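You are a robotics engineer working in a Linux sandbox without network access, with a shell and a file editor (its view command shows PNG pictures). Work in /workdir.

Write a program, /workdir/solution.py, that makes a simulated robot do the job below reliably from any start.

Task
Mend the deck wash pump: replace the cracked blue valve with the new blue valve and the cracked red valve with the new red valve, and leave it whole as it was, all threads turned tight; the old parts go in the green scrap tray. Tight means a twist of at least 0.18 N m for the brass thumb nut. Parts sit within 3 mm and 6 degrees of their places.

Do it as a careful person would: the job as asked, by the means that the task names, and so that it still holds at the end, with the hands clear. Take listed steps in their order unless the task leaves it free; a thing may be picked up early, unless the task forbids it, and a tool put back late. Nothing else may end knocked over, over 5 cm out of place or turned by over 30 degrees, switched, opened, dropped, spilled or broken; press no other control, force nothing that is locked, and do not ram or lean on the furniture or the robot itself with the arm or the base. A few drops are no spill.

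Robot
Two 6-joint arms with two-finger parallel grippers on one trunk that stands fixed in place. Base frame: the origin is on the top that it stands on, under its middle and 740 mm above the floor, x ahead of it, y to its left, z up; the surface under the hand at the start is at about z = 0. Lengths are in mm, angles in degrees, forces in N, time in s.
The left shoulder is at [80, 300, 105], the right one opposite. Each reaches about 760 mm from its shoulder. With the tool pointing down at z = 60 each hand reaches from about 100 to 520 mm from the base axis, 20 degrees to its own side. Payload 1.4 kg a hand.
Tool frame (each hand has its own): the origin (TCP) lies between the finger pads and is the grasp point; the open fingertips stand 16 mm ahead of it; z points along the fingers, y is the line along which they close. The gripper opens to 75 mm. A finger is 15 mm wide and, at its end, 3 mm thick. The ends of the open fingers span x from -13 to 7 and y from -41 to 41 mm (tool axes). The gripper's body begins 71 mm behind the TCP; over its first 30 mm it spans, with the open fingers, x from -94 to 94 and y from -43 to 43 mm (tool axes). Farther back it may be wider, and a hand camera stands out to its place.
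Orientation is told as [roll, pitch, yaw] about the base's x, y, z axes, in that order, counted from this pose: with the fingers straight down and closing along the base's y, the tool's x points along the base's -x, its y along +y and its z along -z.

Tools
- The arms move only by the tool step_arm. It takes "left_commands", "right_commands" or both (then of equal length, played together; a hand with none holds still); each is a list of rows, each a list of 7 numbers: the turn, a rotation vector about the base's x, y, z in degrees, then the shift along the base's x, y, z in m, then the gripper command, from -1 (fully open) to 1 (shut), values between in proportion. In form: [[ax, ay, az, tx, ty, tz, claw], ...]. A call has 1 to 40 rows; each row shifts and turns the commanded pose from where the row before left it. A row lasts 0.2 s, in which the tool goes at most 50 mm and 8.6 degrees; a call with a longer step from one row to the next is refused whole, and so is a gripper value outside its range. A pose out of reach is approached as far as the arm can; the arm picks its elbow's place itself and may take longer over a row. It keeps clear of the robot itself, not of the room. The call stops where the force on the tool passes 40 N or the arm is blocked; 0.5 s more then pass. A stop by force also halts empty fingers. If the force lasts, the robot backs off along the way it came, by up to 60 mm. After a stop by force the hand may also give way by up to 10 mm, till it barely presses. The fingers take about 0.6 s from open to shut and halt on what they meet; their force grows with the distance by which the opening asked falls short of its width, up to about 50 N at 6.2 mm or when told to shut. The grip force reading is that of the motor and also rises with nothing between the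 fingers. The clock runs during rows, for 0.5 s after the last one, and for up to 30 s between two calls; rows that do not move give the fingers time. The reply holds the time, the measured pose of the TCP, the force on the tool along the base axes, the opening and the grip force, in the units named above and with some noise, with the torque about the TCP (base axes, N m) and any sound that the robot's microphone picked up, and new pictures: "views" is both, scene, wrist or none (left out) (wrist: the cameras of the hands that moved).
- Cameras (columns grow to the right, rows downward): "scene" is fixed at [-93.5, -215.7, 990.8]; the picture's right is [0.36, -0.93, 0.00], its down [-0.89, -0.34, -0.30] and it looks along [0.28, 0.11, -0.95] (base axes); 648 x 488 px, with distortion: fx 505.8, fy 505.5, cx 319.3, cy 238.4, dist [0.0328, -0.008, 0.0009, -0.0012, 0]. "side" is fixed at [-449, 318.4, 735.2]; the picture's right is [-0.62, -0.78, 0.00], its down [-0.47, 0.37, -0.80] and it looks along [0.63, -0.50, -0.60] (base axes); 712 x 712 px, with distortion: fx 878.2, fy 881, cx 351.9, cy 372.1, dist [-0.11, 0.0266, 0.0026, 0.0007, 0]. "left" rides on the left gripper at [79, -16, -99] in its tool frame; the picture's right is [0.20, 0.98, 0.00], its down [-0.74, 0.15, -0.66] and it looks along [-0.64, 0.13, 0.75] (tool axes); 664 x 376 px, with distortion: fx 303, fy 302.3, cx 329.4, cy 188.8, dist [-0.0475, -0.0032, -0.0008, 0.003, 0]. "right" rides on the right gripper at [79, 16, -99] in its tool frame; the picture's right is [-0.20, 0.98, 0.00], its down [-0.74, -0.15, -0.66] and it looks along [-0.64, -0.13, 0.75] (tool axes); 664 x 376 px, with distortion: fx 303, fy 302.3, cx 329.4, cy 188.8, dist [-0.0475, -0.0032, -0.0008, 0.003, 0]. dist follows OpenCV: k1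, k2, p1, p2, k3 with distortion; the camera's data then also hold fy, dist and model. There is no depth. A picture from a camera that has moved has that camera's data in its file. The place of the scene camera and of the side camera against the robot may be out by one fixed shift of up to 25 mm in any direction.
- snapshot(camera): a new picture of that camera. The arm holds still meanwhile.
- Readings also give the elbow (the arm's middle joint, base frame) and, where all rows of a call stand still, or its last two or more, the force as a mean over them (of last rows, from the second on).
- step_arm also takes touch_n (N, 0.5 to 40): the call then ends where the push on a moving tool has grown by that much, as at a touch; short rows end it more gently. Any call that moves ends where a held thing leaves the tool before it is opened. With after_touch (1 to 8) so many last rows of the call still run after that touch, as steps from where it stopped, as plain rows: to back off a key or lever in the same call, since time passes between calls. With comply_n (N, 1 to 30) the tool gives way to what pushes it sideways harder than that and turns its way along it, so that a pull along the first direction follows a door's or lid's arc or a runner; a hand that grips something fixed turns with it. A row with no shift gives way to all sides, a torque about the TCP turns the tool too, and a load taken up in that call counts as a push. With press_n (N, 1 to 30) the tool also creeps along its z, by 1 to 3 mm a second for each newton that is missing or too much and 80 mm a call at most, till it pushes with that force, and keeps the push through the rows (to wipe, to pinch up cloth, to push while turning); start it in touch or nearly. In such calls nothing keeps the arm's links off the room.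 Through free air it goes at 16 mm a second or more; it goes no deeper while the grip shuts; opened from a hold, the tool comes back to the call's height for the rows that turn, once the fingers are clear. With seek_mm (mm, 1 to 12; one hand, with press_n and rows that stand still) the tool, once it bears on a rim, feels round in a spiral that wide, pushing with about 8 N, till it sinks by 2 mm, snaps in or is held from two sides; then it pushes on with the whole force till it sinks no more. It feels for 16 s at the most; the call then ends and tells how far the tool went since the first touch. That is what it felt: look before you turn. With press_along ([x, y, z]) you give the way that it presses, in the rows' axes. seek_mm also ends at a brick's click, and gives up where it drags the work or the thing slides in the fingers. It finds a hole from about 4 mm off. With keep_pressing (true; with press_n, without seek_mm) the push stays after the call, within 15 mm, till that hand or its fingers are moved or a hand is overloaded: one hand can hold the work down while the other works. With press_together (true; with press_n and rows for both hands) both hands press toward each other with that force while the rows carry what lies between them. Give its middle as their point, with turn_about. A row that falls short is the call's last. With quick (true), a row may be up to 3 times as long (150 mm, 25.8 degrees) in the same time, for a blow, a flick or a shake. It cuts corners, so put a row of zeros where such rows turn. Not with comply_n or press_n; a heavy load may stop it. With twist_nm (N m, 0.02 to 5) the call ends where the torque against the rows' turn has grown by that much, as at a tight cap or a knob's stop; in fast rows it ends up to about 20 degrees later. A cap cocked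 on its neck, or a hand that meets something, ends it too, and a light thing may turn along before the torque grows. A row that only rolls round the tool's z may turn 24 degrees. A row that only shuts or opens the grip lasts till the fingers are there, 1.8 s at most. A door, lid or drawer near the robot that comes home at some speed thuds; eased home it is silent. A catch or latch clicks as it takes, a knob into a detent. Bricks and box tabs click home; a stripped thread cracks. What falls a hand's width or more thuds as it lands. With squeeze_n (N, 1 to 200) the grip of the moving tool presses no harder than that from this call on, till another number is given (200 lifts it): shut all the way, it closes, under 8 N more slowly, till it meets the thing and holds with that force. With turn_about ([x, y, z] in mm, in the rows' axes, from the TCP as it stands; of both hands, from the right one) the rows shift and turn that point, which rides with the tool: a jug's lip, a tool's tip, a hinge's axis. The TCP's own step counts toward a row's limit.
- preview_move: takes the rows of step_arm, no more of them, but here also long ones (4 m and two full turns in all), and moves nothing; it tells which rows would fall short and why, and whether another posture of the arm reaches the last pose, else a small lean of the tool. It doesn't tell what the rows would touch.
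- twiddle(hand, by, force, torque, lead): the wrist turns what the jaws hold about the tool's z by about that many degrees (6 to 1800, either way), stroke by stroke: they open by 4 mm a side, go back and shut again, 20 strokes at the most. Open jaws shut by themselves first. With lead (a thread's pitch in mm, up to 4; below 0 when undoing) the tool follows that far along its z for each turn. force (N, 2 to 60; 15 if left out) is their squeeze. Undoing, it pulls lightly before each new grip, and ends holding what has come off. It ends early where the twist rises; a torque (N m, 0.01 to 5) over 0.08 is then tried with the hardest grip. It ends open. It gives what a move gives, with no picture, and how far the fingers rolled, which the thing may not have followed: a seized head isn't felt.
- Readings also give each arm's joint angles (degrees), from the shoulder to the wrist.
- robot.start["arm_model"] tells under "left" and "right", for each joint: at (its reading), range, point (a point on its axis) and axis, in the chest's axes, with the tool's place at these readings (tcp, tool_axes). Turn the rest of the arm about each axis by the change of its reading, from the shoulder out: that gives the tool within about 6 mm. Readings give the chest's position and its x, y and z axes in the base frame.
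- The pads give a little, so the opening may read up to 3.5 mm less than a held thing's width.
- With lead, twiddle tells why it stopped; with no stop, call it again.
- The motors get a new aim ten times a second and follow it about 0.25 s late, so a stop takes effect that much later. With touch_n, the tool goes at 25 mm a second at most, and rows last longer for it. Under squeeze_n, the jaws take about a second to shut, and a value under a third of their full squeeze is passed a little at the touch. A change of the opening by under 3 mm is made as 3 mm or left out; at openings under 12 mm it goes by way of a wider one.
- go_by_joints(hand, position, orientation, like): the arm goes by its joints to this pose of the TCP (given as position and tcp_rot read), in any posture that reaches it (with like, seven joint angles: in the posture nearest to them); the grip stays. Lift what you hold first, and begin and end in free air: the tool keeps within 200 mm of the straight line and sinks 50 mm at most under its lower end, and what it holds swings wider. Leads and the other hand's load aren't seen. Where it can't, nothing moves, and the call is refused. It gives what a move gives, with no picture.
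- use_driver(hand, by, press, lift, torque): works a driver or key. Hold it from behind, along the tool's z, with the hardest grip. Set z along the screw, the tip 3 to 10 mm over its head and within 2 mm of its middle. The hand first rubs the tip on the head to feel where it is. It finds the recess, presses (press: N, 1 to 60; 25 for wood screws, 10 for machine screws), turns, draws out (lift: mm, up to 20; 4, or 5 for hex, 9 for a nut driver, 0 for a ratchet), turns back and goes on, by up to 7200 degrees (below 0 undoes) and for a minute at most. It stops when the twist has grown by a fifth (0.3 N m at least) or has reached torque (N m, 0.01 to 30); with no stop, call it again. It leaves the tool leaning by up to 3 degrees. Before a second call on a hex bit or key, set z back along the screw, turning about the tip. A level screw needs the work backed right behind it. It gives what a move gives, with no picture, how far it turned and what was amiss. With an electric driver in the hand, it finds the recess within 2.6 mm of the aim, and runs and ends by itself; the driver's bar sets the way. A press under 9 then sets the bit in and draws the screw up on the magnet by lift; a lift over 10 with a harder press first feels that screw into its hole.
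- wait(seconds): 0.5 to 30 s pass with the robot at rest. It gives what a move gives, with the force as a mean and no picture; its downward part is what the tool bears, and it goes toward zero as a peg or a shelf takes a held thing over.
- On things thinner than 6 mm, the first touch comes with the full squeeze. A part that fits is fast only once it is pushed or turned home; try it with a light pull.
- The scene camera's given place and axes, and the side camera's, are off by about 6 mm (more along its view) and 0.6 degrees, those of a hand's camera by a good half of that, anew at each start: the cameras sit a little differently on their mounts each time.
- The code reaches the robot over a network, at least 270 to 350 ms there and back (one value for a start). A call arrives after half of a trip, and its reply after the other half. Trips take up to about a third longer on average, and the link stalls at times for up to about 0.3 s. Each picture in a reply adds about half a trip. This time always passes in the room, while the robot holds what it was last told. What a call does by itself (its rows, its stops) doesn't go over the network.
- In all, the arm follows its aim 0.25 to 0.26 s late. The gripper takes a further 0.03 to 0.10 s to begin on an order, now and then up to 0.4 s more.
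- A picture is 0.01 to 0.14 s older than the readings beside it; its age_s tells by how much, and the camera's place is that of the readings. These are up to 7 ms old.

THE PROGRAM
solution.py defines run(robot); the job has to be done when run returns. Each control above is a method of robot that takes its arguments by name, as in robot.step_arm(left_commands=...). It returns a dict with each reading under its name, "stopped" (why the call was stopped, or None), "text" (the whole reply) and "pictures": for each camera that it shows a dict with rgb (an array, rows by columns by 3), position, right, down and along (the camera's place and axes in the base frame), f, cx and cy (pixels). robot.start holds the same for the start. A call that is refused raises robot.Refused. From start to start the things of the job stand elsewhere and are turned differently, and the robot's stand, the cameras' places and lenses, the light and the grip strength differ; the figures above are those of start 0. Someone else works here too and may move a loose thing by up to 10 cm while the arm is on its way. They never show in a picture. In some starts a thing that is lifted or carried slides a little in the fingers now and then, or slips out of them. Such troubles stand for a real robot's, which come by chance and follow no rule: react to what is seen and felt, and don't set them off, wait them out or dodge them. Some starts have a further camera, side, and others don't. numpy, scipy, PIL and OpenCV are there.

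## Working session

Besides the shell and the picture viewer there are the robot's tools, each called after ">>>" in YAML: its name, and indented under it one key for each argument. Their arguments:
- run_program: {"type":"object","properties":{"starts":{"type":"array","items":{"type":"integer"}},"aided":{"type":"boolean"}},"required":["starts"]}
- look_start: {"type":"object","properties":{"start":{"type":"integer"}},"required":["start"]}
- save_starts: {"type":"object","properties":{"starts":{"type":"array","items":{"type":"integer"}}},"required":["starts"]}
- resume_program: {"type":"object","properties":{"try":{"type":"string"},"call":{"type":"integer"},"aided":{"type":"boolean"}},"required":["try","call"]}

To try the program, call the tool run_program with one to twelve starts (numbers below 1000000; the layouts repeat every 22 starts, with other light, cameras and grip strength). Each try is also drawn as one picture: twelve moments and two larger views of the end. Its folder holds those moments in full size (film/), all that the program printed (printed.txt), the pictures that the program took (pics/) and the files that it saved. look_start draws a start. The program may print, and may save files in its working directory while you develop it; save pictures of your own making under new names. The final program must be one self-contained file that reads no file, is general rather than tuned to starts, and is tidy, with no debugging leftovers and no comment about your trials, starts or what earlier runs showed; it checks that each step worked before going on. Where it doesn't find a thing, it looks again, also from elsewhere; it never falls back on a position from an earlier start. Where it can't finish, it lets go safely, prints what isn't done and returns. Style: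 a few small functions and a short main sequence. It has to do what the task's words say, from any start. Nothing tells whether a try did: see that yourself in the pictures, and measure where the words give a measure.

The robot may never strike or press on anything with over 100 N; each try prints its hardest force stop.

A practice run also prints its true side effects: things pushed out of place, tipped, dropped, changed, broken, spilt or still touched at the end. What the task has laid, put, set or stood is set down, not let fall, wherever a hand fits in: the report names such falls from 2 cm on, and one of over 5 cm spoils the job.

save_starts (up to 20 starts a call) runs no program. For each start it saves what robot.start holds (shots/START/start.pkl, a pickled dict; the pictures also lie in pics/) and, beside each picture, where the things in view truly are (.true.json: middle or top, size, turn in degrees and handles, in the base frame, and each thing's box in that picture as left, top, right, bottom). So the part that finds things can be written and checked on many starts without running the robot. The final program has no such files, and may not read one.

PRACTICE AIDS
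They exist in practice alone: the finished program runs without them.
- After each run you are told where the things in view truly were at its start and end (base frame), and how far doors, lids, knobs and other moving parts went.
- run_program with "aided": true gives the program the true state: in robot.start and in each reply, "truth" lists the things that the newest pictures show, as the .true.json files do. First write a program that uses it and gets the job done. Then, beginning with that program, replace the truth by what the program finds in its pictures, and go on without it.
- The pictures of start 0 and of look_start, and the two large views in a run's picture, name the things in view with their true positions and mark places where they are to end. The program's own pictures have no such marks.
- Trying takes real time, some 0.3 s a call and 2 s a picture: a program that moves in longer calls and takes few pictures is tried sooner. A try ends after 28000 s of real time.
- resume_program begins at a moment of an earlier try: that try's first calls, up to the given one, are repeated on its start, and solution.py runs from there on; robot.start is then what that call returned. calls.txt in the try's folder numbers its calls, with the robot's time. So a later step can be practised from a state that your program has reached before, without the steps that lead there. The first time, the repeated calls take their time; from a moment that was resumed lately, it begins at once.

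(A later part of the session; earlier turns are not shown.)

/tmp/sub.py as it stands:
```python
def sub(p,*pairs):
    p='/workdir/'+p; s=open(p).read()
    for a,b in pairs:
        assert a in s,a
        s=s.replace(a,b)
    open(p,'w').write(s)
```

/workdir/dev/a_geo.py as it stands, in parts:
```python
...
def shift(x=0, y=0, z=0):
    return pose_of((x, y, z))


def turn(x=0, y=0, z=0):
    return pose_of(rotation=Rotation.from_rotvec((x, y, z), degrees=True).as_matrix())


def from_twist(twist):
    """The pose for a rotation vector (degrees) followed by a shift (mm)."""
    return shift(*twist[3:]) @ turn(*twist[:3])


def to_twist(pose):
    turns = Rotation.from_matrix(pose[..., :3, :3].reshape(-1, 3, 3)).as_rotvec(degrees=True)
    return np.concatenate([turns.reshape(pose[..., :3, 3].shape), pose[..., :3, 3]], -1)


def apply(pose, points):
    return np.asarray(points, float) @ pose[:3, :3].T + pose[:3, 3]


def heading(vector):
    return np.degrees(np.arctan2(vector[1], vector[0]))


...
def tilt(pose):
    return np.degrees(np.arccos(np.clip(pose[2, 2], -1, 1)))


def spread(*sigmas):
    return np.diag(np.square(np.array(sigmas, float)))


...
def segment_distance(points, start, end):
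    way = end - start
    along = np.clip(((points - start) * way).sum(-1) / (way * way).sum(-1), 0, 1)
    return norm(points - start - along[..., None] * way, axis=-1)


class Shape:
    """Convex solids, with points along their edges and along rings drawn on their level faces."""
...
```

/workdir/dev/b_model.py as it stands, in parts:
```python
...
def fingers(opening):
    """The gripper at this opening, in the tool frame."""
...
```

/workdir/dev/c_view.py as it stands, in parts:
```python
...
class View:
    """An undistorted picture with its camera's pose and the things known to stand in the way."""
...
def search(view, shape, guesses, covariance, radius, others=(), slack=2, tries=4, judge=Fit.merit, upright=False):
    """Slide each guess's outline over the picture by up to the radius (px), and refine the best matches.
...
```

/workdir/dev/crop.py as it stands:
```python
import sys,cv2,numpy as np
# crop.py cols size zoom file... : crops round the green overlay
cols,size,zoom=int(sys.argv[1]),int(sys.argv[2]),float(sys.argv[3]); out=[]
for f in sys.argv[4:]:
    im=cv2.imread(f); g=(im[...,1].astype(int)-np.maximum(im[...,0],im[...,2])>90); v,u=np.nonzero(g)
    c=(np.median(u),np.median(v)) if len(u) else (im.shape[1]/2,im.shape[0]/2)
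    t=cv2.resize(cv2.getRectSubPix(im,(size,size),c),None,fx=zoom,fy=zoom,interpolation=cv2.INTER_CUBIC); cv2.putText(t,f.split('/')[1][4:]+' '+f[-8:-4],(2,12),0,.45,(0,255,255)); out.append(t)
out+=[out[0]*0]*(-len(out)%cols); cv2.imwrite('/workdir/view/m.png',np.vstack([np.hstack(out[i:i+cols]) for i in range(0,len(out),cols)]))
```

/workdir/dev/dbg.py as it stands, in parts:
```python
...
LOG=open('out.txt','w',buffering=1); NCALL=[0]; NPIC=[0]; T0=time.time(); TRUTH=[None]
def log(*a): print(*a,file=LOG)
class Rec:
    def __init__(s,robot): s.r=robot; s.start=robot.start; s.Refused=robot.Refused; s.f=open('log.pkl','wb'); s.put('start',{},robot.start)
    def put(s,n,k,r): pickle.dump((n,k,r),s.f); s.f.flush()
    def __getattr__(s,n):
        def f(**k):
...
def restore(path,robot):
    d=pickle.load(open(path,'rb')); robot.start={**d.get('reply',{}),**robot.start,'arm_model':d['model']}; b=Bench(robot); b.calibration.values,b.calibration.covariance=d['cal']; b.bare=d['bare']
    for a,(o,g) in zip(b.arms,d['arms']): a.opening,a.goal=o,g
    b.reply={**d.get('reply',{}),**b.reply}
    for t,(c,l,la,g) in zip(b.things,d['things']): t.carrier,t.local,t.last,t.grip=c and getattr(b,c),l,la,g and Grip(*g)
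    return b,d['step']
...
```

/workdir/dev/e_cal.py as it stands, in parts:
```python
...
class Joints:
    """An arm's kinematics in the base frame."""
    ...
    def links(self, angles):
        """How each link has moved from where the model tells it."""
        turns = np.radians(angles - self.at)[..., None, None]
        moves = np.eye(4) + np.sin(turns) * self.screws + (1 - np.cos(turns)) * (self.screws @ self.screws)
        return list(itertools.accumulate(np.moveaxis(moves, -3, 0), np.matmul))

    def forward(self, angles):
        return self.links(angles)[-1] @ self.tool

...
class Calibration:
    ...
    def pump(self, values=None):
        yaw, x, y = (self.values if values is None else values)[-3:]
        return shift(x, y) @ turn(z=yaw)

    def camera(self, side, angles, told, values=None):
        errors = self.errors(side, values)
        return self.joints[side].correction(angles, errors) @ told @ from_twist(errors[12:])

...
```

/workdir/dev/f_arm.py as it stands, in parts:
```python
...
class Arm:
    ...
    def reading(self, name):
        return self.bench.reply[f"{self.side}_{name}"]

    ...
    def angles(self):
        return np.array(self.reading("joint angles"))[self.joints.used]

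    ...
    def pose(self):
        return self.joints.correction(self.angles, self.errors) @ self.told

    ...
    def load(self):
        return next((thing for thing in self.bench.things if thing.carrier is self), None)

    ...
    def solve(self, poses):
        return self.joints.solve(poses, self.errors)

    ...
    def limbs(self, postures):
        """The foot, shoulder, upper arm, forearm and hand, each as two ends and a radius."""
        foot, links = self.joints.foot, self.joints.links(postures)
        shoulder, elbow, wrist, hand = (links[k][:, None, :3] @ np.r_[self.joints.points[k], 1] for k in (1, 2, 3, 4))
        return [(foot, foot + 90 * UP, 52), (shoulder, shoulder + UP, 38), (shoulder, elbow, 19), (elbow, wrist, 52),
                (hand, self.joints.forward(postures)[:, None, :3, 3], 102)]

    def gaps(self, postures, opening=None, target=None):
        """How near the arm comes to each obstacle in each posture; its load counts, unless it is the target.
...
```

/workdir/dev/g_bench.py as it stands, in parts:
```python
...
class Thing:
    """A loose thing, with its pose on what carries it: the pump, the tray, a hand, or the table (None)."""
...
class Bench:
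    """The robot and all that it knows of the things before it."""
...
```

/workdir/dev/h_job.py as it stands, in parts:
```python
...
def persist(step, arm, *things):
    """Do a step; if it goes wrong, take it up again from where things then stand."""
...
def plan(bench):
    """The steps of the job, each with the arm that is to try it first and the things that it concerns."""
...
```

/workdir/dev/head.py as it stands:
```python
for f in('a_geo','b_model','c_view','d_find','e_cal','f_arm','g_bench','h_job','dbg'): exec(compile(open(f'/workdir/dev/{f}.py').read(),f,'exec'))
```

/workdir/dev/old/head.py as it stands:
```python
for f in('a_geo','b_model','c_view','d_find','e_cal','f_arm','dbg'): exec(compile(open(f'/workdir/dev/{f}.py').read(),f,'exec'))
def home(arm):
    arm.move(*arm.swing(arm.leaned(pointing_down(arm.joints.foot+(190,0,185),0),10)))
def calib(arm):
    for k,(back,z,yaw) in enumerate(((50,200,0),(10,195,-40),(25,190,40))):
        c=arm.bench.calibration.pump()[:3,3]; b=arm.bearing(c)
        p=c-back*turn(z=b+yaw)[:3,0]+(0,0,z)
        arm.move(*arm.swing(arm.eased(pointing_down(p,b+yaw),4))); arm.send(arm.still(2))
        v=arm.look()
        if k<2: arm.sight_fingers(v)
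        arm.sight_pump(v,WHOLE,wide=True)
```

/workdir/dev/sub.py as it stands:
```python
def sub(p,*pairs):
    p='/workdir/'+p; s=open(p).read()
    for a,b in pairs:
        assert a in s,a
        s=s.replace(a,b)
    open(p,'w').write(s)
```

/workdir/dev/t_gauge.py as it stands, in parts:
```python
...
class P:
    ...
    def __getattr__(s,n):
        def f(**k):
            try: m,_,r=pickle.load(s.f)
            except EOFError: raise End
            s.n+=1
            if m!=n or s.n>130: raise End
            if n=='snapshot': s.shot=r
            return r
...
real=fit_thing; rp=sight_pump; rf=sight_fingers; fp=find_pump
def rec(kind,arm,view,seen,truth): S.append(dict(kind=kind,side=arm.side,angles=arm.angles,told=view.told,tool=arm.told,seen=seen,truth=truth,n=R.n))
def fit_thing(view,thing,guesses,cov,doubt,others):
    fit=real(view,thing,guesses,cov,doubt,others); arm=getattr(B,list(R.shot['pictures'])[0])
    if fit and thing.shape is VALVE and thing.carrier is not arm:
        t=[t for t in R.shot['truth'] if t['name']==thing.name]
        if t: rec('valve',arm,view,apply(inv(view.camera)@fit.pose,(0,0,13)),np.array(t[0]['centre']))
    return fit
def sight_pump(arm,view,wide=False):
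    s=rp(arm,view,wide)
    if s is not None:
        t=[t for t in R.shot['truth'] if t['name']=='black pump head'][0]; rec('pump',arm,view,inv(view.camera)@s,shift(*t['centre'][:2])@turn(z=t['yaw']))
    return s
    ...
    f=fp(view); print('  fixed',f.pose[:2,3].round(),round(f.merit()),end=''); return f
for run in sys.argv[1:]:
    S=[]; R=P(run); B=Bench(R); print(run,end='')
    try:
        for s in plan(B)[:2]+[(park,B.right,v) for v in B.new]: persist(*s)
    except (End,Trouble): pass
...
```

View /workdir/view/m.png

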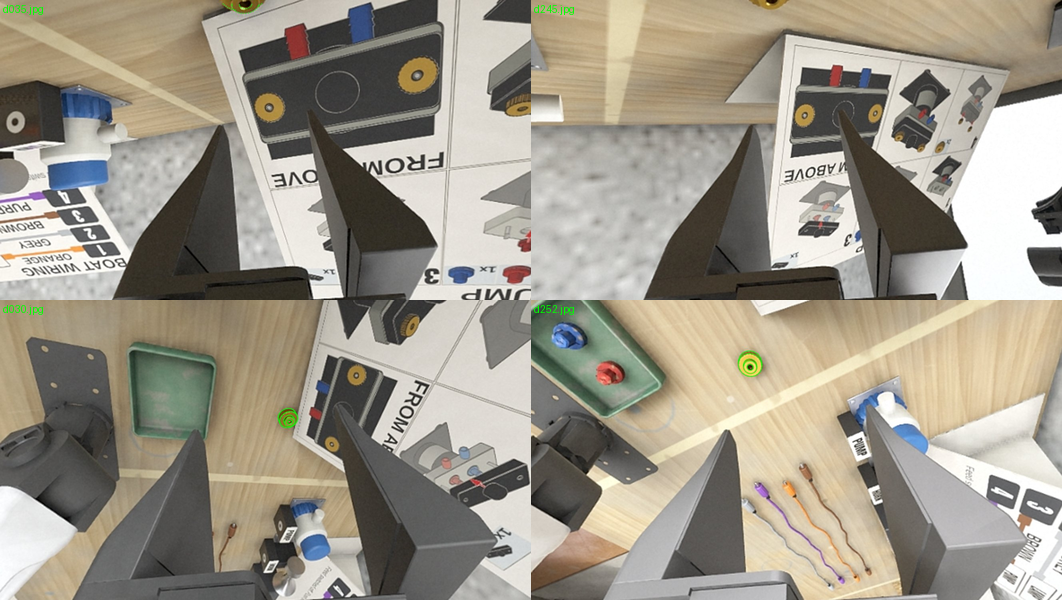

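```bash
cd /workdir; cat > dev/seg.sh <<'E'
#!/bin/bash
# seg.sh RUN PATTERN BEFORE AFTER [nth]
f=runs/$1/out.txt; n=$(grep -n -- "$2" $f | sed -n "${5:-1}p" | cut -d: -f1); sed -n "$((n-$3)),$((n+$4))p" $f | sed -e 's/the force on the tool changed by as much as was asked/TOUCH/; s/; the commanded pose.*//; s/ Mz [-0-9.]*//; s/, approached as far as the arm can//' | cut -c1-${W:-170}
E
chmod +x dev/seg.sh; dev/seg.sh 023_start55 "STEP 8" 0 14; grep preview runs/023_start55/out.txt | sed -e 's/.*(row [0-9]*: //; s/[0-9.]\+/N/g' | cut -c1-70 | sort | uniq -c | sort -rn | head -5; dev/seg.sh 023_start19 "STEP 8" 0 60 | grep -v "^\[d" | grep -B1 -E "TOUCH|level|grasp"
```

```text
STEP 8 mount new red valve
  #238 preview 14 short: row 12, 13, 14 (row 12: the arm would meet the robot's body; short by 14.0 mm and 0.0 degrees; no clear posture reaches t
  #239 preview 17 short: row 15, 16, 17 (row 15: the arm would meet the robot's body; short by 14.0 mm and 0.0 degrees; no clear posture reaches t
  #240 preview 13 short: row 11, 12, 13 (row 11: the arm would meet the robot's body; short by 14.0 mm and 0.0 degrees; no clear posture reaches t
  #241 preview 16 short: row 14, 15, 16 (row 14: the arm would meet the robot's body; short by 14.0 mm and 0.0 degrees; no clear posture reaches t
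  #242 preview 15 short: row 13, 14, 15 (row 13: the arm would meet the robot's body; short by 14.0 mm and 0.0 degrees; no clear posture reaches t
  #243 preview 17 short: row 15, 16, 17 (row 15: the arm would meet the robot's body; short by 13.0 mm and 0.0 degrees; no clear posture reaches t
  #244 preview 13 short: row 11, 12, 13 (row 11: the arm would meet the robot's body; short by 11.0 mm and 0.0 degrees; no clear posture reaches t
  #245 preview 15 short: row 13, 14, 15 (row 13: the arm would meet the robot's body; short by 11.0 mm and 0.0 degrees; no clear posture reaches t
  #246 preview 13 short: row 11, 12, 13 (row 11: the arm would meet the robot's body; short by 12.0 mm and 0.0 degrees; no clear posture reaches t
  #247 preview 15 short: row 13, 14, 15 (row 13: the arm would meet the robot's body; short by 12.0 mm and 0.0 degrees; no clear posture reaches t
  #248 preview 18 short: row 15, 16, 17, 18 (row 15: the arm would meet the robot's body; short by 4.0 mm and 2.0 degrees; no clear posture reache
  #249 preview 16 short: row 13, 14, 15, 16 (row 13: the arm would meet the robot's body; short by 6.0 mm and 4.0 degrees; no clear posture reache
  #250 preview 18 short: row 16, 17, 18 (row 16: the arm would meet the robot's body; short by 13.0 mm and 0.0 degrees; no clear posture reaches t
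  #251 preview 16 short: row 14, 15, 16 (row 14: the arm would meet the robot's body; short by 14.0 mm and 0.0 degrees; no clear posture reaches t
    598 the arm would meet the robot's body; short by N mm and N degrees; no c
    130 the arm would meet the other arm; short by N mm and N degrees; no clea
      8 the arm would meet the robot's body; short by N mm and N degrees; anot
  #276 step r 2  t585.8 p[14.4, -149.1, 47.7] F[0.0, 2.0, 1.9] w20.5 
  #277 step r 13 {'touch_n': 6} t587.3 p[14.5, -146.4, 45.2] F[-0.6, 1.8, 3.8] w20.8 stopped in row 3 (right hand): TOUCH (hand on the robot's body)
  #278 wait r 0 {'seconds': 1} t589.1 p[14.4, -146.4, 45.2] F[0.0, 0.6, 2.8] w20.8 
TROUBLE stopped in row 3 (right hand): TOUCH (hand on the robot's body)
--
  #293 step r 2  t616.5 p[25.7, -149.5, 48.5] F[0.2, 0.8, -1.5] w20.5 
  #294 step r 14 {'touch_n': 6} t617.9 p[26.1, -147.7, 47.7] F[0.3, -0.3, -1.2] w20.8 stopped in row 2 (right hand): TOUCH (hand on the robot's body)
  #295 wait r 0 {'seconds': 1} t619.7 p[26.1, -147.8, 47.7] F[-0.1, 0.2, -0.4] w20.8 
TROUBLE stopped in row 2 (right hand): TOUCH (hand on the robot's body)
--
  #312 step r 2  t645.9 p[20.2, -145.8, 51.5] F[-0.6, 2.1, 2.4] w20.3 
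  #313 step r 14 {'touch_n': 6} t647.7 p[19.7, -141.5, 49.3] F[0.3, 0.7, 2.3] w20.5 stopped in row 5 (right hand): TOUCH (hand on the robot's body)
  #314 wait r 0 {'seconds': 1} t649.5 p[19.7, -141.6, 49.3] F[0.3, 1.1, 0.4] w20.5 
TROUBLE stopped in row 5 (right hand): TOUCH (hand on the robot's body)
```

```bash
cd /workdir; dev/seg.sh 023_start19 "STEP 8" 0 110 | grep -E "TOUCH|grasp|valve.*err" | grep -v TROUBLE | sed -e 's/.*\(#[0-9]*\)\].*err/\1 err/; s/step r.*} t[0-9.]*//' | cut -c1-60 | tr '\n' ';' ; cat > dev/t_gap.py <<'E'
"""t_gap.py RUN STATE dx dy dz CALL...: own-body gaps at logged calls"""
import os,sys,glob; os.makedirs('/tmp/off',exist_ok=True); os.chdir('/tmp/off'); exec(open('/workdir/dev/head.py').read())
f=open(f'/workdir/runs/{sys.argv[1]}/log.pkl','rb'); L=[]
try:
    while True: n,k,r=pickle.load(f); r.pop('pictures',None); L.append((n,k,r))
except EOFError: pass
R=type('R',(),{'start':L[0][2]}); B,_=restore(f'/workdir/runs/{sys.argv[1]}/state{sys.argv[2]}.pkl',R); D=shift(*map(float,sys.argv[3:6]))
for c in map(int,sys.argv[6:]):
    for k in range(c+1): B.reply.update(L[k][2])
    arm=B.right; T=D@arm.pose; F=apply(T,fingers(21).skin); W=apply(T,WRIST.skin); foot=arm.joints.foot; sh=arm.limbs(arm.angles[None])[1][0][0]
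    print(c,arm.angles.round(),'tcp',T[:3,3].round(),'yaw',round(heading(-T[:,0])),'lean',np.degrees(np.arcsin(-T[2,:2])).round(),'box',[round(Shape([],plain=[box((24,96),(-400,-200),(0,h))]).gaps(F[None])[0][0]) for h in(20,45,66,80,100)],
      'axis',segment_distance(F,foot,foot+105*UP).min().round(),segment_distance(W,foot,foot+105*UP).min().round(),'pole',np.round(POLE.gaps(np.vstack([F,W])[None])).ravel())
E
echo; python dev/t_gap.py 023_start19 8 2 -7 -3 276 277 293 294 312 313
```

```text
#268 err [-1.3  8.4 -0.5];#272 err [-3.3  7.  -0.5];  #277  p[14.5, -146.4, 45.2] F[-0.6, 1.8, 3.8] w20.8 stoppe;#285 err [ 3.2  7.  -0.5];#289 err [ 1.4  5.8 -0.5];  #294  p[26.1, -147.7, 47.7] F[0.3, -0.3, -1.2] w20.8 stopp;#304 err [-0.   8.7 -0.5];#308 err [-2.3  7.3 -0.5];  #313  p[19.7, -141.5, 49.3] F[0.3, 0.7, 2.3] w20.5 stopped;#320 err [ 3.2  7.3 -0.5];#324 err [ 3.3  5.9 -0.5];  #329  p[18.3, -145.0, 45.5] F[1.0, -0.7, -1.3] w21.6 stopp;#337 err [ 2.1  9.  -0.5];#340 err [ 2.3  8.9 -0.5];  #343  p[19.8, -139.4, 35.0] F[-0.3, 0.1, 2.1] w20.8 stoppe;#350 err [-2.4  8.9 -0.5];#353 err [-2.9  8.5 -0.5];  #356  p[15.8, -143.7, 29.6] F[-0.1, 0.1, 3.4] w20.5 stoppe;#358 err [-0.9  6.6  4.6];grasp miss [ 0.37  0.03  0.06 -1.31 -0.41 -0.13] lean [-0. -;#362 err [0.9 6.3 4.4];#366 err [1.9 5.5 2.1];#369 err [ 2.3  5.4 -6.4];#373 err [2.7 5.  1.6];
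276 [119. -26. 142.  59.  89. -60.] tcp [  46. -174.   44.] yaw 177 lean [-0.  1.] box [13, 9, 3, -1, -7] axis 75.0 110.0 pole [ 82.  89. 101.]
277 [119. -26. 142.  57.  89. -60.] tcp [  46. -172.   41.] yaw 177 lean [0. 1.] box [14, 10, 4, 1, -6] axis 76.0 112.0 pole [80. 87. 99.]
293 [ 90. -23. 140.  58.  88.  42.] tcp [  48. -176.   43.] yaw 45 lean [ 0. -0.] box [12, 8, 3, 1, -3] axis 84.0 75.0 pole [50. 47. 59.]
294 [ 90. -23. 140.  57.  88.  42.] tcp [  48. -174.   43.] yaw 46 lean [ 1. -0.] box [14, 10, 5, 3, -2] axis 85.0 75.0 pole [50. 47. 59.]
312 [106. -32. 143.  58.  78. -67.] tcp [  49. -174.   45.] yaw 172 lean [12.  1.] box [13, 8, 2, -2, -9] axis 72.0 107.0 pole [79. 83. 95.]
313 [106. -32. 144.  56.  78. -67.] tcp [  48. -170.   42.] yaw 172 lean [12.  2.] box [16, 10, 5, 2, -6] axis 74.0 109.0 pole [78. 80. 92.]
```

```bash
cd /workdir; python - <<'E'
import sys; sys.path.insert(0,'dev')
from sub import sub
sub('dev/t_gauge.py',(" or s.n>130",""),("thing.shape is VALVE and thing.carrier is not arm:","thing.shape in(VALVE,NUT) and thing.carrier is None and not thing.toppled if thing.pose is not None else False:"),
("t=[t for t in R.shot['truth'] if t['name']==thing.name]","t=[t for t in R.shot['truth'] if thing.name in t['name'] and t['tilt']<5 and norm(t['centre']-thing.middle)<25]"),
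("fit.pose,(0,0,13))","fit.pose,(0,0,t[0]['centre'][2]))"),
("t=[t for t in R.shot['truth'] if t['name']=='black pump head'][0]; rec('pump',arm,view,inv(view.camera)@s,shift(*t['centre'][:2])@turn(z=t['yaw']))",
 "t=[t for t in R.shot['truth'] if t['name']=='deck wash pump']\n        if t: t=t[0]; rec('pump',arm,view,inv(view.camera)@s,shift(*t['centre'][:2])@turn(z=t['yaw'])@shift(y=2.5))"),
("plan(B)[:2]+[(park,B.right,v) for v in B.new]","plan(B)"),("seen=seen,","seen=seen,load=arm.load and arm.load.name,"),
("for run in sys.argv","""def log(*a):
    if a[0]=='level' and a[1]:
        L=sys._getframe(1).f_locals; arm=L['arm']; th=L['thing']
        if L['feel'] and not th.toppled: S.append(dict(kind='touch',side=arm.side,angles=arm.angles,tool=arm.told,z=L['goal'](-L['feel'])[2,3],name=th.name,level=a[2],load=None))
for run in sys.argv"""))
E
rm cases/g_*; (python dev/t_gauge.py 023_start{8,15,19,55} & python dev/t_gauge.py 023_start{57,65,46,50}; wait) 2>&1 | tail
```

```text
Still running in the background as job /tmp/bash_jobs.1000/ab393da704fb (pid 7601).
```

```bash
cd /workdir; cat /tmp/bash_jobs.1000/ab393da704fb/stdout; cat > dev/t_pool.py <<'E'
import os,sys,glob; os.makedirs('/tmp/off',exist_ok=True); os.chdir('/tmp/off'); exec(open('/workdir/dev/head.py').read())
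G=[]
for f in sorted(glob.glob('/workdir/cases/g_*.pkl')):
    S,E,M=pickle.load(open(f,'rb'))
    for side in('right','left'):
        J=Joints(M[side],np.array([0,0,105.])); s=[x for x in S if x['side']==side and x['load']!='pump head']; g=dict(J=J,E=E[side],name=f[-11:-4]+side[0])
        for k in('pump','valve','touch'):
            t=[x for x in s if x['kind']==k]
            if k=='pump': t=t[:3]+t[3::2]
            g[k]={a:np.array([x[a] for x in t]) for a in t[0]} if t else None
        G.append(g)
def feats(J,q):
    L=J.links(q); P=[(L[k][...,:3,:]@np.r_[J.points[k],1]) for k in range(6)]; T=J.forward(q); out=np.stack([np.cos(np.radians(q[:,0])),np.sin(np.radians(q[:,0]))],-1)
    r=lambda p:((p[:,:2]-J.foot[:2])*out).sum(-1)/100; hand=(T@np.array([-30,0,-100,1]))[:,:3]
    return dict(reach=(norm(T[:,:2,3]-J.foot[:2],axis=1)-280)/100,lean=(180-q[:,1:4].sum(-1))/20,el=r(P[2]),fore=r(P[3])-r(P[2]),hand=r(hand)-r(P[3]),one=np.ones(len(q)),
        side=(np.cross(np.c_[out,0*out[:,0]],hand-P[3])[:,2])/100,back=np.tanh(q[:,1]/5))
def run(terms,show=False):
    def true(g,q,p,c):
        F=feats(g['J'],q); t=q+p[:6]
        for (j,n),v in zip(terms,c[3:]): t[:,j]+=v*F[n]
        J=g['J']; return shift(*c[:3]+p[6:9]+(J.tool-J.forward(J.at+np.r_[0,0,0,p[3:6]]))[:3,3])@J.forward(t)@inv(J.forward(q))
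    def res(g,p,c,parts=False):
        m=from_twist(g['E'][12:]+p[9:]); o={}; d=g['pump']
        o['pump']=to_twist(inv(d['truth'])@true(g,d['angles'],p,c)@d['told']@m@d['seen'])
        d=g['valve']; r=(inv(true(g,d['angles'],p,c)@d['told']@m)@np.c_[d['truth'],np.ones(len(d['truth']))][...,None])[:,:3,0]; o['valve']=(r[:,:2]/r[:,2:]-d['seen'][:,:2]/d['seen'][:,2:])*r[:,2:]
        d=g['touch']; o['touch']=(true(g,d['angles'],p,c)@d['tool'])[:,2,3]+1-d['z'] if d else np.zeros(0)
        if parts: return o
        return np.r_[(o['pump']/(.4,.4,.6,1.5,1.5,1.5)).ravel(),o['valve'].ravel()/1.2,o['touch']/.7,p/(.5,.3,.3,3,3,3,2,2,1.5,.1,.1,.1,.5,.5,.5)]
    n=3+len(terms); x=np.r_[np.zeros(n),np.concatenate([np.r_[0,0,0,g['E'][3:6],np.zeros(9)] for g in G])]
    for it in range(5):
        rows=[];R=[]
        for i,g in enumerate(G):
            ix=np.r_[np.arange(n),n+15*i+np.arange(15)]; f=lambda v:res(g,v[n:],v[:n]); r=f(x[ix]); Jm=np.zeros((len(r),len(x))); Jm[:,ix]=np.array([f(x[ix]+d)-r for d in np.eye(len(ix))*1e-3]).T/1e-3
            w=(1+r**2/4)**-.5; rows.append(Jm*w[:,None]); R.append(r*w)
        A=np.vstack(rows); R=np.concatenate(R); x-=np.linalg.solve(A.T@A+1e-3*np.eye(len(x)),A.T@R)
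    P=x[n:].reshape(-1,15); O=[res(g,p,x[:n],True) for g,p in zip(G,P)]; rms=lambda k:np.sqrt((np.concatenate([o[k] for o in O])**2).mean(0)).round(2)
    print(round(R@R),'shift',x[:3].round(1),{f'{j+1}{a}':round(float(v),2) for (j,a),v in zip(terms,x[3:n])},'\n      ',rms('pump'),rms('valve'),rms('touch'),'sd',P.std(0)[:9].round(1),flush=True)
one=[(0,'one'),(1,'one'),(2,'one')]
run(one+[(1,'reach'),(2,'reach'),(3,'lean')])
run(one+[(1,'el'),(1,'fore'),(2,'fore'),(3,'hand'),(4,'side')])
run(one+[(j,a) for j in(1,2,3) for a in('el','fore','hand')]+[(4,'side')])
run(one+[(1,'el'),(1,'fore'),(2,'fore'),(3,'hand'),(4,'side'),(1,'back')])
E
timeout 550 python dev/t_pool.py
```

```text
023_start8  fixed [201. -42.] 134  fixed [187. -53.] 135  true [188.3  -38.02] cal [191. -36.] 64
023_start57  fixed [160. -32.] 162  fixed [166. -33.] 46  true [165.35 -40.86] cal [166. -39.] 47
023_start15  fixed [170. -15.] 76  fixed [158. -28.] 93  true [155.5  -17.91] cal [155. -20.] 76
023_start65  fixed [153. -31.] 133  fixed [154. -28.] 97  true [152.48 -24.35] cal [154. -24.] 55
023_start19  fixed [131. -45.] 90  fixed [137. -63.] 76  true [153.39 -47.27] cal [155. -47.] 70
023_start46  fixed [160. -16.] 86  fixed [149.  -5.] 147  true [167.38  -8.77] cal [168. -10.] 65
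023_start55  fixed [165. -48.] 92  fixed [153. -54.] 66  true [158.44 -46.56] cal [158. -44.] 30
023_start50  fixed [149. -10.] 84  fixed [148. -17.] 100  true [168.49 -16.26] cal [168. -14.] 52
569 shift [ 0.5  0.2 -1.9] {'1one': 0.77, '2one': 0.26, '3one': -0.05, '2reach': 0.28, '3reach': -0.17, '4lean': 0.37} 
       [0.26 0.24 0.24 0.69 1.07 0.57] [ 2.94 12.  ] 2.34 sd [0.3 0.2 0.1 2.  0.8 2.2 0.7 3.6 0.6]
550 shift [-0.5 -0.5 -1.8] {'1one': 0.63, '2one': 0.16, '3one': 0.1, '2el': -0.26, '2fore': 0.03, '3fore': -0.11, '4hand': 0.49, '5side': 0.7} 
       [0.26 0.26 0.24 0.77 0.96 0.69] [ 2.93 12.06] 2.01 sd [0.3 0.2 0.1 2.1 0.8 2.2 1.  3.1 0.6]
523 shift [-1.4 -0.7 -1.6] {'1one': 0.57, '2one': 0.28, '3one': -0.04, '2el': 0.28, '2fore': 0.01, '2hand': -0.66, '3el': -0.61, '3fore': -0.06, '3hand': 0.67, '4el': 0.53, '4fore': -0.08, '4hand': -0.07, '5side': 0.65} 
       [0.25 0.23 0.24 0.76 0.94 0.69] [ 2.94 12.08] 2.14 sd [0.3 0.2 0.1 2.1 0.8 2.3 0.8 3.  0.5]
549 shift [-0.5 -0.6 -1.8] {'1one': 0.62, '2one': 0.1, '3one': 0.14, '2el': -0.3, '2fore': 0.06, '3fore': -0.13, '4hand': 0.5, '5side': 0.69, '2back': 0.04} 
       [0.25 0.26 0.24 0.77 0.97 0.66] [ 2.93 12.05] 2.02 sd [0.3 0.2 0.1 2.1 0.8 2.3 1.  3.  0.6]
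```

```bash
cd /workdir; python - <<'E'
import sys; sys.path.insert(0,'dev')
from sub import sub
sub('dev/t_pool.py',("+1-d['z'] if d","+1-d['z']-c[0]*np.array(['valve' in n for n in d['name']]) if d"),("shift(*c[:3]+p[6:9]","shift(*c[:3]*(0,0,1)+p[6:9]"),
("np.sqrt((np.concatenate([o[k] for o in O])**2).mean(0)).round(2)","(1.48*np.median(np.abs(np.concatenate([o[k] for o in O])),0)).round(2)"),
("run(one+[(1,'el'),(1,'fore'),(2,'fore'),(3,'hand'),(4,'side'),(1,'back')])","run(one+[(1,'reach'),(2,'reach'),(3,'lean'),(4,'side')])\nrun(one+[(1,'reach'),(3,'hand'),(4,'side')])"))
E
timeout 550 python dev/t_pool.py
```

```text
550 shift [ 3.1  0.  -1.5] {'1one': 0.74, '2one': 0.29, '3one': -0.09, '2reach': 0.32, '3reach': -0.16, '4lean': 0.33} 
       [0.3  0.18 0.24 0.68 0.98 0.49] [0.92 1.52] 0.93 sd [0.3 0.2 0.1 2.  0.8 2.2 0.7 3.6 0.5]
530 shift [ 2.8  0.  -1. ] {'1one': 0.65, '2one': 0.22, '3one': 0.15, '2el': -0.19, '2fore': 0.04, '3fore': -0.12, '4hand': 0.52, '5side': 0.81} 
       [0.28 0.2  0.23 0.55 0.89 0.56] [0.86 1.44] 0.79 sd [0.3 0.2 0.1 2.1 0.8 2.2 1.  3.2 0.5]
506 shift [ 3.   0.  -0.7] {'1one': 0.61, '2one': 0.28, '3one': 0.19, '2el': 0.15, '2fore': 0.04, '2hand': -1.04, '3el': -0.31, '3fore': -0.13, '3hand': 1.21, '4el': 0.21, '4fore': -0.0, '4hand': -0.52, '5side': 0.83} 
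       [0.29 0.21 0.22 0.56 0.88 0.58] [0.79 1.33] 0.78 sd [0.3 0.2 0.1 2.1 0.8 2.2 0.8 3.1 0.5]
544 shift [ 3.2  0.  -1.5] {'1one': 0.73, '2one': 0.27, '3one': -0.09, '2reach': 0.32, '3reach': -0.15, '4lean': 0.33, '5side': 0.72} 
       [0.3  0.19 0.24 0.69 0.98 0.52] [0.9  1.46] 0.91 sd [0.3 0.2 0.1 2.  0.8 2.2 0.7 3.5 0.5]
554 shift [ 3.4  0.  -1.2] {'1one': 0.77, '2one': 0.28, '3one': -0.02, '2reach': 0.13, '4hand': 0.55, '5side': 0.8} 
       [0.29 0.21 0.24 0.64 0.92 0.58] [0.9  1.68] 1.05 sd [0.3 0.2 0.1 2.  0.8 2.2 1.  3.5 0.6]
```

```bash
cd /workdir; cat > dev/lineup.py <<'E'
import sys,re
for d in sys.argv[1:]:
    L=open(d+'/out.txt').read().split('\n'); print(d[5:])
    for i,l in enumerate(L):
        if l.startswith('fit in') and 'valve' in l:
            j=max(k for k in range(i) if L[k].startswith('line up')); e=re.search(r'\] .*? ([\d.]+ \d+) col.* d (\[.*?\]).*err (\[.*\])',L[j-1]); lv=[L[k] for k in range(i) if L[k].startswith('level')][-1].split()[2][:4]
            nx=[re.sub(r'.*valve|.*stopped in row','',x)[:48] for x in L[i+1:i+12] if x.startswith(('sought','fitted','TROUBLE'))]
            print('  lv',lv,e and e.groups(),'in',l[l.index('[')+18:],*nx[:1])
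E
python dev/lineup.py runs/023_* | sed 's/  */ /g' | cut -c1-190
```

```text
023_start15
 lv 2.99 ('0.10 2', '[ -0.04 0.07 -14.98]', '[ 0. 0.7 -24.8]') in 0.45 0.12 -2.38] [ 0. 0. 74.15 3.46 4.01 0. ]
 lv 2.84 ('0.30 18', '[-0.02 -0. -1.82]', '[-1. 2. 0.1]') in 0.53 -0.42 -0.21] [ 0. -0. 178.8 0.81 -0.25 0. ]
 lv 3.40 ('0.30 19', '[-0.07 0.05 8.26]', '[1.1 0.7 1.8]') in -0.78 0.22 2.16] [ 0. -0. 175.08 -0.08 -0.19 -0. ]
023_start19
 lv 6.21 ('0.16 9', '[ 0.04 -0.01 -7.04]', '[ 2.3 5.1 -5.4]') in -0.57 -0.05 1.52] [ -0. -0. 175.36 -2.36 0.56 0. ]
 lv 5.07 ('0.29 14', '[ 0.16 -0.01 -8.88]', '[ 2.7 5.5 -6.7]') in 0.35 -0. -2.81] [ -0. 0. -165.83 -0.11 -0.45 0. 
023_start46
 lv 4.93 ('0.31 21', '[-0.05 0.03 -1.81]', '[0.1 1.2 1.1]') in -0.33 -0.03 1.1 ] [ 0. 0. 178.74 0.29 0.13 0. ]
 lv 4.79 ('0.40 22', '[ 0.06 -0.08 -1.82]', '[ 0.5 1.8 -0.5]') in -1.95 0.85 0.13] [ -0. 0. 133.17 -0.71 -1.39 -0. ]
023_start50
 lv 5.96 ('0.35 25', '[ 0. 0.01 -2.48]', '[0.1 4.3 0.1]') in 48 0.47 0.22] [ 0. 0. 174.79 0.02 -0.22 -0. ]
 lv 3.41 ('0.24 13', '[-0.02 -0.01 -6.31]', '[ 0.1 2.2 -3.6]') in -1.47 0.42 -2.72] [ -0. -0. -175.16 -0.05 -0.22 0. 
023_start55
 lv 7.58 ('0.34 18', '[ 0.02 0.03 -1.34]', '[ 0.7 1.8 -5.4]') in -0.3 -0.58 -3.16] [-0. -0. 46.45 -1.41 -0.74 -0. ]
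023_start57
 lv 7.00 ('0.17 7', '[-0.02 0.06 -6.31]', '[ 1.3 0.6 -14. ]') in 0. 0.24 -0.12] [ -0. -0. 16.8 195.57 -14.89 10. ]
 lv 2.40 ('0.17 10', '[ 0.12 -0.05 5.37]', '[-1.2 -0.2 4.1]') in -2.52 0.24 -0.6 ] [ -0. 0. -166.54 0.02 -0.02 -0. 
023_start65
 lv 6.32 ('0.27 14', '[ 0.12 -0.08 -8.63]', '[ 3. 2.4 -6.8]') in -0.19 -0.28 -3.73] [ 0. 0. 178.27 0.35 0.13 -0. ]
 lv 2.69 ('0.37 23', '[ 0.04 0.03 -0.4 ]', '[ 1.5 4. -2.8]') in -0.44 -1. -2.36] [-0. -0. 61.37 -0.93 0.21 0. ]
023_start8
 lv 5.78 ('0.27 19', '[ 0.01 0.01 -0.68]', '[1.2 1.8 2.7]') in -0.66 0.19 10.66] 3 (right hand): it sank and bears again, or is 
 lv 5.78 ('0.25 18', '[ 0.01 0.01 -0.79]', '[0.9 2.2 2. ]') in -0.16 -0.11 10.87] 3 (right hand): it sank and bears again, or is 
 lv 5.78 ('0.23 17', '[0.02 0.01 0.41]', '[1.4 2.1 2.1]') in -0.24 0.56 10.92] 3 (right hand): it sank and bears again, or is 
 lv 5.78 ('0.20 14', '[0.02 0.01 0.94]', '[0.8 2.6 3.1]') in 1.08 -0.2 12.59] 3 (right hand): it sank and bears again, or is 
 lv 5.78 ('0.22 16', '[-0. 0. -0.16]', '[1.8 1.5 2.6]') in -1.24 0.82 9.42] [-0.13 -1.27 0.64 -0.84 0.73 1.15]
 lv 5.06 ('0.34 22', '[0.07 0.02 0.01]', '[2.2 4.7 1.4]') in -0.25 0.29 1.51] [ -0. 0. -179.4 0.37 0.1 -0. 
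```

```bash
cd /workdir; python - <<'E' > /tmp/files.txt
import re,glob
for d in('15','19','57','65','8'):
    L=open(f'runs/023_start{d}/out.txt').read().split('\n'); n=0
    for i,l in enumerate(L):
        if l.startswith('fit in') and 'valve' in l and n<2:
            j=max(k for k in range(i) if L[k].startswith('line up')); print(f'runs/023_start{d}/dbg/'+L[j-1][1:5]+'.jpg'); n+=1
E
python dev/crop.py 5 230 1.15 $(cat /tmp/files.txt)
```

```text
(no output)
```

View /workdir/view/m.png

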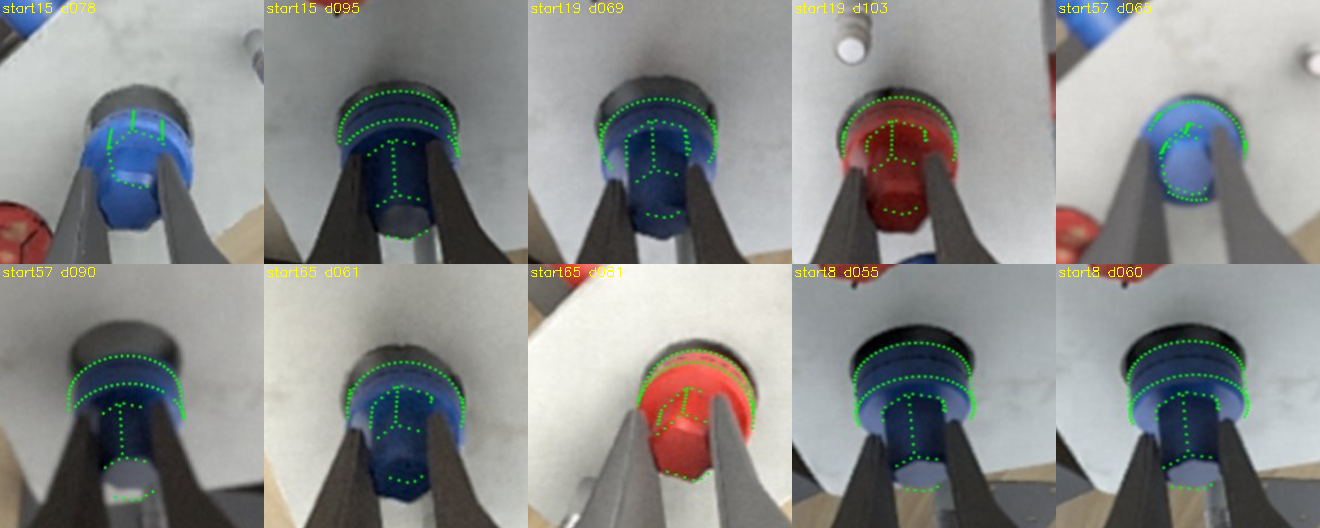

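```bash
cd /workdir; python - <<'E'
import json,glob
for t in json.load(open('shots/8/pics/000_scene.true.json'))['things']:
    if 'valve' in t['name'] or 'nut' in t['name']: print(t)
E
cat > dev/replay.py <<'E'
"""Replays logged runs through the current code and stores the fit_thing cases."""
import os,sys,glob; os.makedirs('/tmp/off',exist_ok=True); os.chdir('/tmp/off'); exec(open('/workdir/dev/head.py').read())
DEBUG=lambda *a,**k:None
SH={id(v):k for k,v in list(globals().items()) if isinstance(v,Shape)}
class End(BaseException): pass
class P:
    Refused=KeyError
    def __init__(s,run): s.f=open(f'/workdir/runs/{run}/log.pkl','rb'); s.start=pickle.load(s.f)[2]; s.n=0
    def __getattr__(s,n):
        def f(**k):
            try: m,_,r=pickle.load(s.f)
            except EOFError: raise End
            s.n+=1
            if m!=n: print('diverged',s.n); raise End
            if n=='snapshot': s.shot=r
            return r
        return f
real=fit_thing; rp=sight_pump; rc=close_on; SEEN=[None,None]; HELD={}
def sight_pump(arm,view,wide=False):
    s=rp(arm,view,wide); SEEN[:]=R.n,s; return s
def close_on(arm,thing): rc(arm,thing); HELD[thing.name]=thing.local.copy(),R.n,LV[0]
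LV=[0]
def log(*a):
    if a[0]=='level': LV[0]=a[2]*a[1]
def fit_thing(view,thing,guesses,cov,doubt,others):
    fit=real(view,thing,guesses,cov,doubt,others); who=[sys._getframe(k).f_code.co_name for k in(1,2,3)]
    cam=list(R.shot['pictures'])[0]; arm=getattr(B,cam)
    if who[0]!='discover':
      CASES.append(dict(run=run,call=R.n,who=who,name=thing.name,picture=R.shot['pictures'][cam],camera=view.camera,tool=arm.pose,width=arm.reading('grip_width'),guesses=guesses,cov=cov,doubt=doubt,
        others=[(SH[id(s)],p) for s,p in others],fit=fit and fit.pose,share=fit and fit.share,truth=R.shot.get('truth'),pump=B.pump.pose,seen=SEEN[1] if SEEN[0]==R.n else None,held=HELD.get(thing.name)))
    return fit
for run in sys.argv[1:]:
    CASES=[]; R=P(run); B=Bench(R)
    try:
        for s in plan(B)[:int(os.environ.get('N',99))]: persist(*s)
    except (End,Trouble): pass
    pickle.dump(CASES,open(f'/workdir/cases/{run}.pkl','wb')); print(run,len(CASES),R.n,flush=True)
E
mkdir -p cases/old; mv cases/0*.pkl cases/old/ 2>/dev/null; export N=9; (python dev/replay.py 023_start{8,15,19,55} & python dev/replay.py 023_start{57,65,46,50}; wait) 2>&1 | tail
```

```text
{'name': 'new blue valve', 'centre': [61.0, -87.0, 13.0], 'size': [24.0, 24.0, 25.0], 'yaw': -63.0, 'tilt': 0, 'foot_top_z': [0.0, 25.0], 'box': [371, 274, 385, 288]}
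{'name': 'new red valve', 'centre': [99.0, -190.0, 13.0], 'size': [24.0, 24.0, 25.0], 'yaw': -87.0, 'tilt': 0, 'foot_top_z': [0.0, 25.0], 'box': [428, 257, 442, 270]}
{'name': 'brass thumb nut', 'centre': [166.0, 16.0, 130.0], 'size': [28.0, 27.0, 15.0], 'yaw': -67.0, 'tilt': 0, 'foot_top_z': [122.0, 137.0], 'box': [316, 196, 334, 214]}
{'name': 'brass thumb nut', 'centre': [212.0, -91.0, 130.0], 'size': [28.0, 27.0, 15.0], 'yaw': -67.0, 'tilt': 0, 'foot_top_z': [122.0, 137.0], 'box': [383, 172, 401, 190]}
023_start8 55 337
023_start57 50 471
023_start15 51 352
023_start65 42 274
023_start19 57 382
023_start46 40 489
023_start50 45 415
023_start55 35 1008
```

```bash
cd /workdir; cat > dev/t_held.py <<'E'
import os,sys,glob; os.makedirs('/tmp/off',exist_ok=True); os.chdir('/tmp/off'); exec(open('/workdir/dev/head.py').read())
def truth(c):
    t=[t for t in c['truth'] if t['name']==c['name']]; p=[t for t in c['truth'] if t['name']=='deck wash pump']
    if not(t and p and c['seen'] is not None): return None
    t,p=t[0],p[0]; return apply(c['seen']@inv(shift(*p['centre'][:2])@turn(z=p['yaw'])@shift(y=2.5)),t['centre']),t['tilt']
if __name__=='__main__':
  for f in sorted(glob.glob('/workdir/cases/023*.pkl')):
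    D={}
    for c in pickle.load(open(f,'rb')):
        if c['who'][:2]==['sight_load','line_up'] and truth(c):
            P=c['tool']@c['held'][0]; e=apply(P,(0,0,12.5))-truth(c)[0]; u=c['tool'][:3,0]*(1,1,0); u/=norm(u)
            D.setdefault((c['name'][4:7],c['held'][1],round(c['held'][2],1),round(heading(c['held'][0][[2,0],2])%360-180)),[]).append([e@u,e@np.cross(u,UP),e[2],truth(c)[1],tilt(P)])
    for k,v in D.items(): print(f[-6:-4],*k,len(v),np.median(v,0).round(1))
E
python dev/t_held.py
```

```text
15 blu 229 3.0 -12 3 [-1.3 -0.5  1.8  3.   0.2]
15 blu 262 0.0 12 4 [-0.5 -0.4 -0.5  0.   0.2]
15 red 329 3.4 0 4 [ 0.8 -0.8  1.8  1.   0.3]
19 blu 215 6.2 12 4 [0.7 0.2 2.4 1.  0.2]
19 red 360 5.1 0 4 [-0.2  0.4  2.3  1.   0.3]
46 blu 202 4.9 12 2 [ 0.1 -0.9  2.1  1.   0.3]
46 red 475 4.8 -12 2 [-0.3  0.5  0.6  1.   0.3]
50 blu 328 6.0 12 4 [-0.1  0.   1.4  1.   0.3]
50 red 394 3.4 12 4 [ 0.8 -0.7  1.5  3.   0.2]
55 blu 197 7.6 -24 2 [-0.7 -0.3  2.5  0.   0.3]
57 blu 308 7.0 -24 3 [-1.5  0.1  2.8  4.   0.2]
57 blu 341 2.4 12 4 [2.4 0.4 1.9 1.  0.2]
65 blu 196 6.3 0 4 [ 0.3 -0.4  2.2  1.   0.2]
65 red 261 2.7 -12 2 [-1.2 -0.2  2.3  5.   0.2]
t8 blu 191 5.8 24 11 [ 2.2 -0.4  2.4  1.   0.3]
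t8 red 314 5.1 0 4 [-0.3 -0.9  2.9  3.   0.3]
```

```bash
cd /workdir; sed -n 151,190p dev/c_view.py; cat dev/d_find.py
```

```text
def search(view, shape, guesses, covariance, radius, others=(), slack=2, tries=4, judge=Fit.merit, upright=False):
    """Slide each guess's outline over the picture by up to the radius (px), and refine the best matches.

    The covariance is about the shape's own axes or, if upright, about those of the base."""
    pad = radius + 5
    maps = [np.pad(m, pad) for m in view.direction_maps(slack)]
    found = []
    for guess in guesses:
        _, pixels, normals, length = view.contour(shape, guess, others)
        if len(pixels) < 8:
            continue
        picks = np.searchsorted(np.cumsum(length), (np.arange(120) + 0.5) / 120 * length.sum())
        bins = np.round(np.arctan2(normals[picks, 1], normals[picks, 0]) * 8 / np.pi).astype(int) % 8
        score = sum(maps[b][v:v + 2 * radius + 1:slack, u:u + 2 * radius + 1:slack]
                    for b, (u, v) in zip(bins, np.round(pixels[picks]).astype(int) + 5))
        row, column = np.unravel_index(score.argmax(), score.shape)
        found.append((score.max(), guess, pixels.mean(0), np.array([column, row]) * slack - radius))
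    fits = []
    for _, guess, middle, slide in sorted(found, key=lambda f: -f[0])[:tries]:
        axes = np.kron(np.eye(2), guess[:3, :3] if upright else np.eye(3))
        own = axes.T @ covariance @ axes
        fits.append(refine(view, shape, slid(view, guess, own, middle, slide), own, others, (2 * slack + 2, 4, 3, 2, 1.5)))
    return max(fits, key=judge, default=Fit(guesses[0]))


def slid(view, pose, covariance, middle, slide):
    """The likeliest change of the pose that moves its picture, round the middle pixel, by the slide."""
    depth = apply(inv(view.camera), pose[:3, 3])[2]
    pixels = middle + 25 * np.array([(1, 0), (-1, 0), (0, 1), (0, -1)])
    points = apply(inv(pose) @ view.camera, np.c_[pixels, np.ones(4)] @ inv(view.lens).T * depth)

    def misfit(twist):
        moved = view.project(apply(pose @ from_twist(twist), points))
        return np.r_[(moved - pixels - slide).ravel(), np.linalg.solve(np.linalg.cholesky(covariance), twist)]

    return pose @ from_twist(least_squares(misfit, np.zeros(6), max_nfev=6).x)


def hunt(view, shape, guess, covariance, others=()):
    """The best fit when the guess may be far off, by ever narrower rounds of random guesses."""
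    best, random = Fit(guess), np.random.default_rng(0)
    for scale, radius, slack, count, tries in ((1.3, 100, 4, 100, 8), (0.7, 40, 3, 30, 4), (0.4, 12, 2, 20, 3)):
        twists = random.multivariate_normal(np.zeros(6), covariance * scale ** 2, count)
        guesses = [best.pose] + [best.pose @ from_twist(twist) for twist in twists]
        best = max(best, search(view, shape, guesses, covariance, radius, others, slack, tries), key=Fit.merit)
    return best


def find_pump(view):
    """The whole pump's fit in a distant picture, tried at each likely pair of hose ports or of nuts."""
    def spots(colour, z):
        return [place for place, area in view.blobs(colour, z) if 60 < area < 1200 and norm(place[:2]) < 450]

    pairs = [(a, b, PORT_Y) for a in spots("red", PORT_Z) for b in spots("blue", PORT_Z) if abs(norm(a - b) - 2 * PORT_X) < 12]
    nuts = spots("brass", HEAD_TOP + 12)
    pairs += [(a, b, 0) for a in nuts for b in nuts if abs(norm(a - b) - 2 * STUD_X) < 12]
    guesses = [shift(*(a + b)[:2] / 2) @ turn(z=heading(a - b) + flip) @ shift(y=-y) for a, b, y in pairs
               for flip in ((0, 180) if y else (0,))]
    guesses = [g @ turn(z=yaw) for g in guesses for yaw in (-5, 0, 5)] or [np.eye(4)]
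    return search(view, WHOLE_PUMP, guesses, spread(0.3, 0.3, 5, 15, 15, 1), 12, slack=1, tries=6)




def find_leaflet(view):
    """Where the leaflet stands behind the pump: the pose with no table showing on its face, but just outside it."""
    def table_share(points):
        points = (np.array(points) @ poses[:, :3, :3].transpose(0, 2, 1) + poses[:, None, :3, 3]).reshape(-1, 3)
        seen, share = view.sees(points), np.full(len(points), 0.3)
        share[seen] = view.sample(wood, points[seen])
        return share.reshape(len(poses), -1).mean(1)

    def frame(margin):
        slope = np.array([0.57, 0, 1])
        return ([(0, y, 0) - margin * (slope if margin < 0 else np.eye(3)[0]) for y in range(-200, 201, 40)]
                + [slope * z + (0, side * (210 + margin), 0) for z in range(10, 200, 40) for side in (-1, 1)])

    wood = cv2.blur(view.table_mask(TABLE[view.sees(TABLE) & (TABLE[:, 0] < 250)]) * 1.0, (3, 3))
    poses = np.array([shift(x, y) @ turned for turned in (turn(z=yaw) for yaw in range(-30, 31, 3))
                      for x in range(230, 470, 10) for y in range(-220, 221, 15)])
    return poses[np.argmax(table_share(frame(12) + frame(25)) - table_share(frame(-10) + frame(-25)))]
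```

```bash
cd /workdir; cat > dev/t_held2.py <<'E'
exec(open('/workdir/dev/t_held.py').read().split("if __name__")[0]); DEBUG=lambda *a,**k:None
C=[c for f in sorted(glob.glob('/workdir/cases/023*.pkl')) for c in pickle.load(open(f,'rb')) if c['who'][:2]==['sight_load','line_up'] and truth(c)][::2]
if os.environ.get('X'): exec(os.environ['X'])
for name,(zs,sz,doubt) in dict(a=((0,),3,4),b=((0,-3,-6,-9),1.5,0),c=((2,0,-2,-4,-6,-8),1,0)).items():
  for up in(0,5):
    E=[]
    for c in C:
        view=View(c['picture']); view.camera=c['camera']; view.blockers=[(fingers(round(c['width'])),c['tool']),(POLE,np.eye(4))]
        th=Thing(c['name'],VALVE_KIND,'blue' if 'blue' in c['name'] else 'red'); P=c['tool']@c['held'][0]
        if c['held'][2]: r=apply(P,(0,0,12))-view.camera[:3,3]; P=shift(*r/-r[2]*2.2)@P
        g=[shift(z=up+z)@P for z in zs]; fit=fit_thing(view,th,g,spread(.02,.02,.02,.1,.1,sz),doubt,[(globals()[n],p) for n,p in c['others']])
        u=c['tool'][:3,0]*(1,1,0); u/=norm(u); e0=apply(P,(0,0,12.5))-truth(c)[0]; e=apply(fit.pose if fit else g[0],(0,0,12.5))-truth(c)[0]; E.append([e0@u,e0[2],e[2],fit is not None])
    E=np.array(E); print(name,up,len(E),'ok',E[:,3].sum(),'before rms x,z',np.sqrt((E[:,:2]**2).mean(0)),'z after',np.percentile(E[:,2],[0,10,50,90,100]))
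E
python dev/t_held2.py
```

```text
a 0 31 ok 27.0 before rms x,z [1.53 0.59] z after [-9.39 -5.08 -0.56  1.75  3.57]
a 5 31 ok 30.0 before rms x,z [1.53 0.59] z after [-8.62 -5.03 -1.24  0.2   4.44]
b 0 31 ok 29.0 before rms x,z [1.53 0.59] z after [-8.21 -5.08 -1.23 -0.05  1.99]
b 5 31 ok 30.0 before rms x,z [1.53 0.59] z after [-6.98 -5.09 -1.27  0.12  4.44]
c 0 31 ok 31.0 before rms x,z [1.53 0.59] z after [-7.43 -5.16 -1.18  0.06  3.54]
c 5 31 ok 30.0 before rms x,z [1.53 0.59] z after [-4.96 -3.89 -0.91  2.34  7.36]
```

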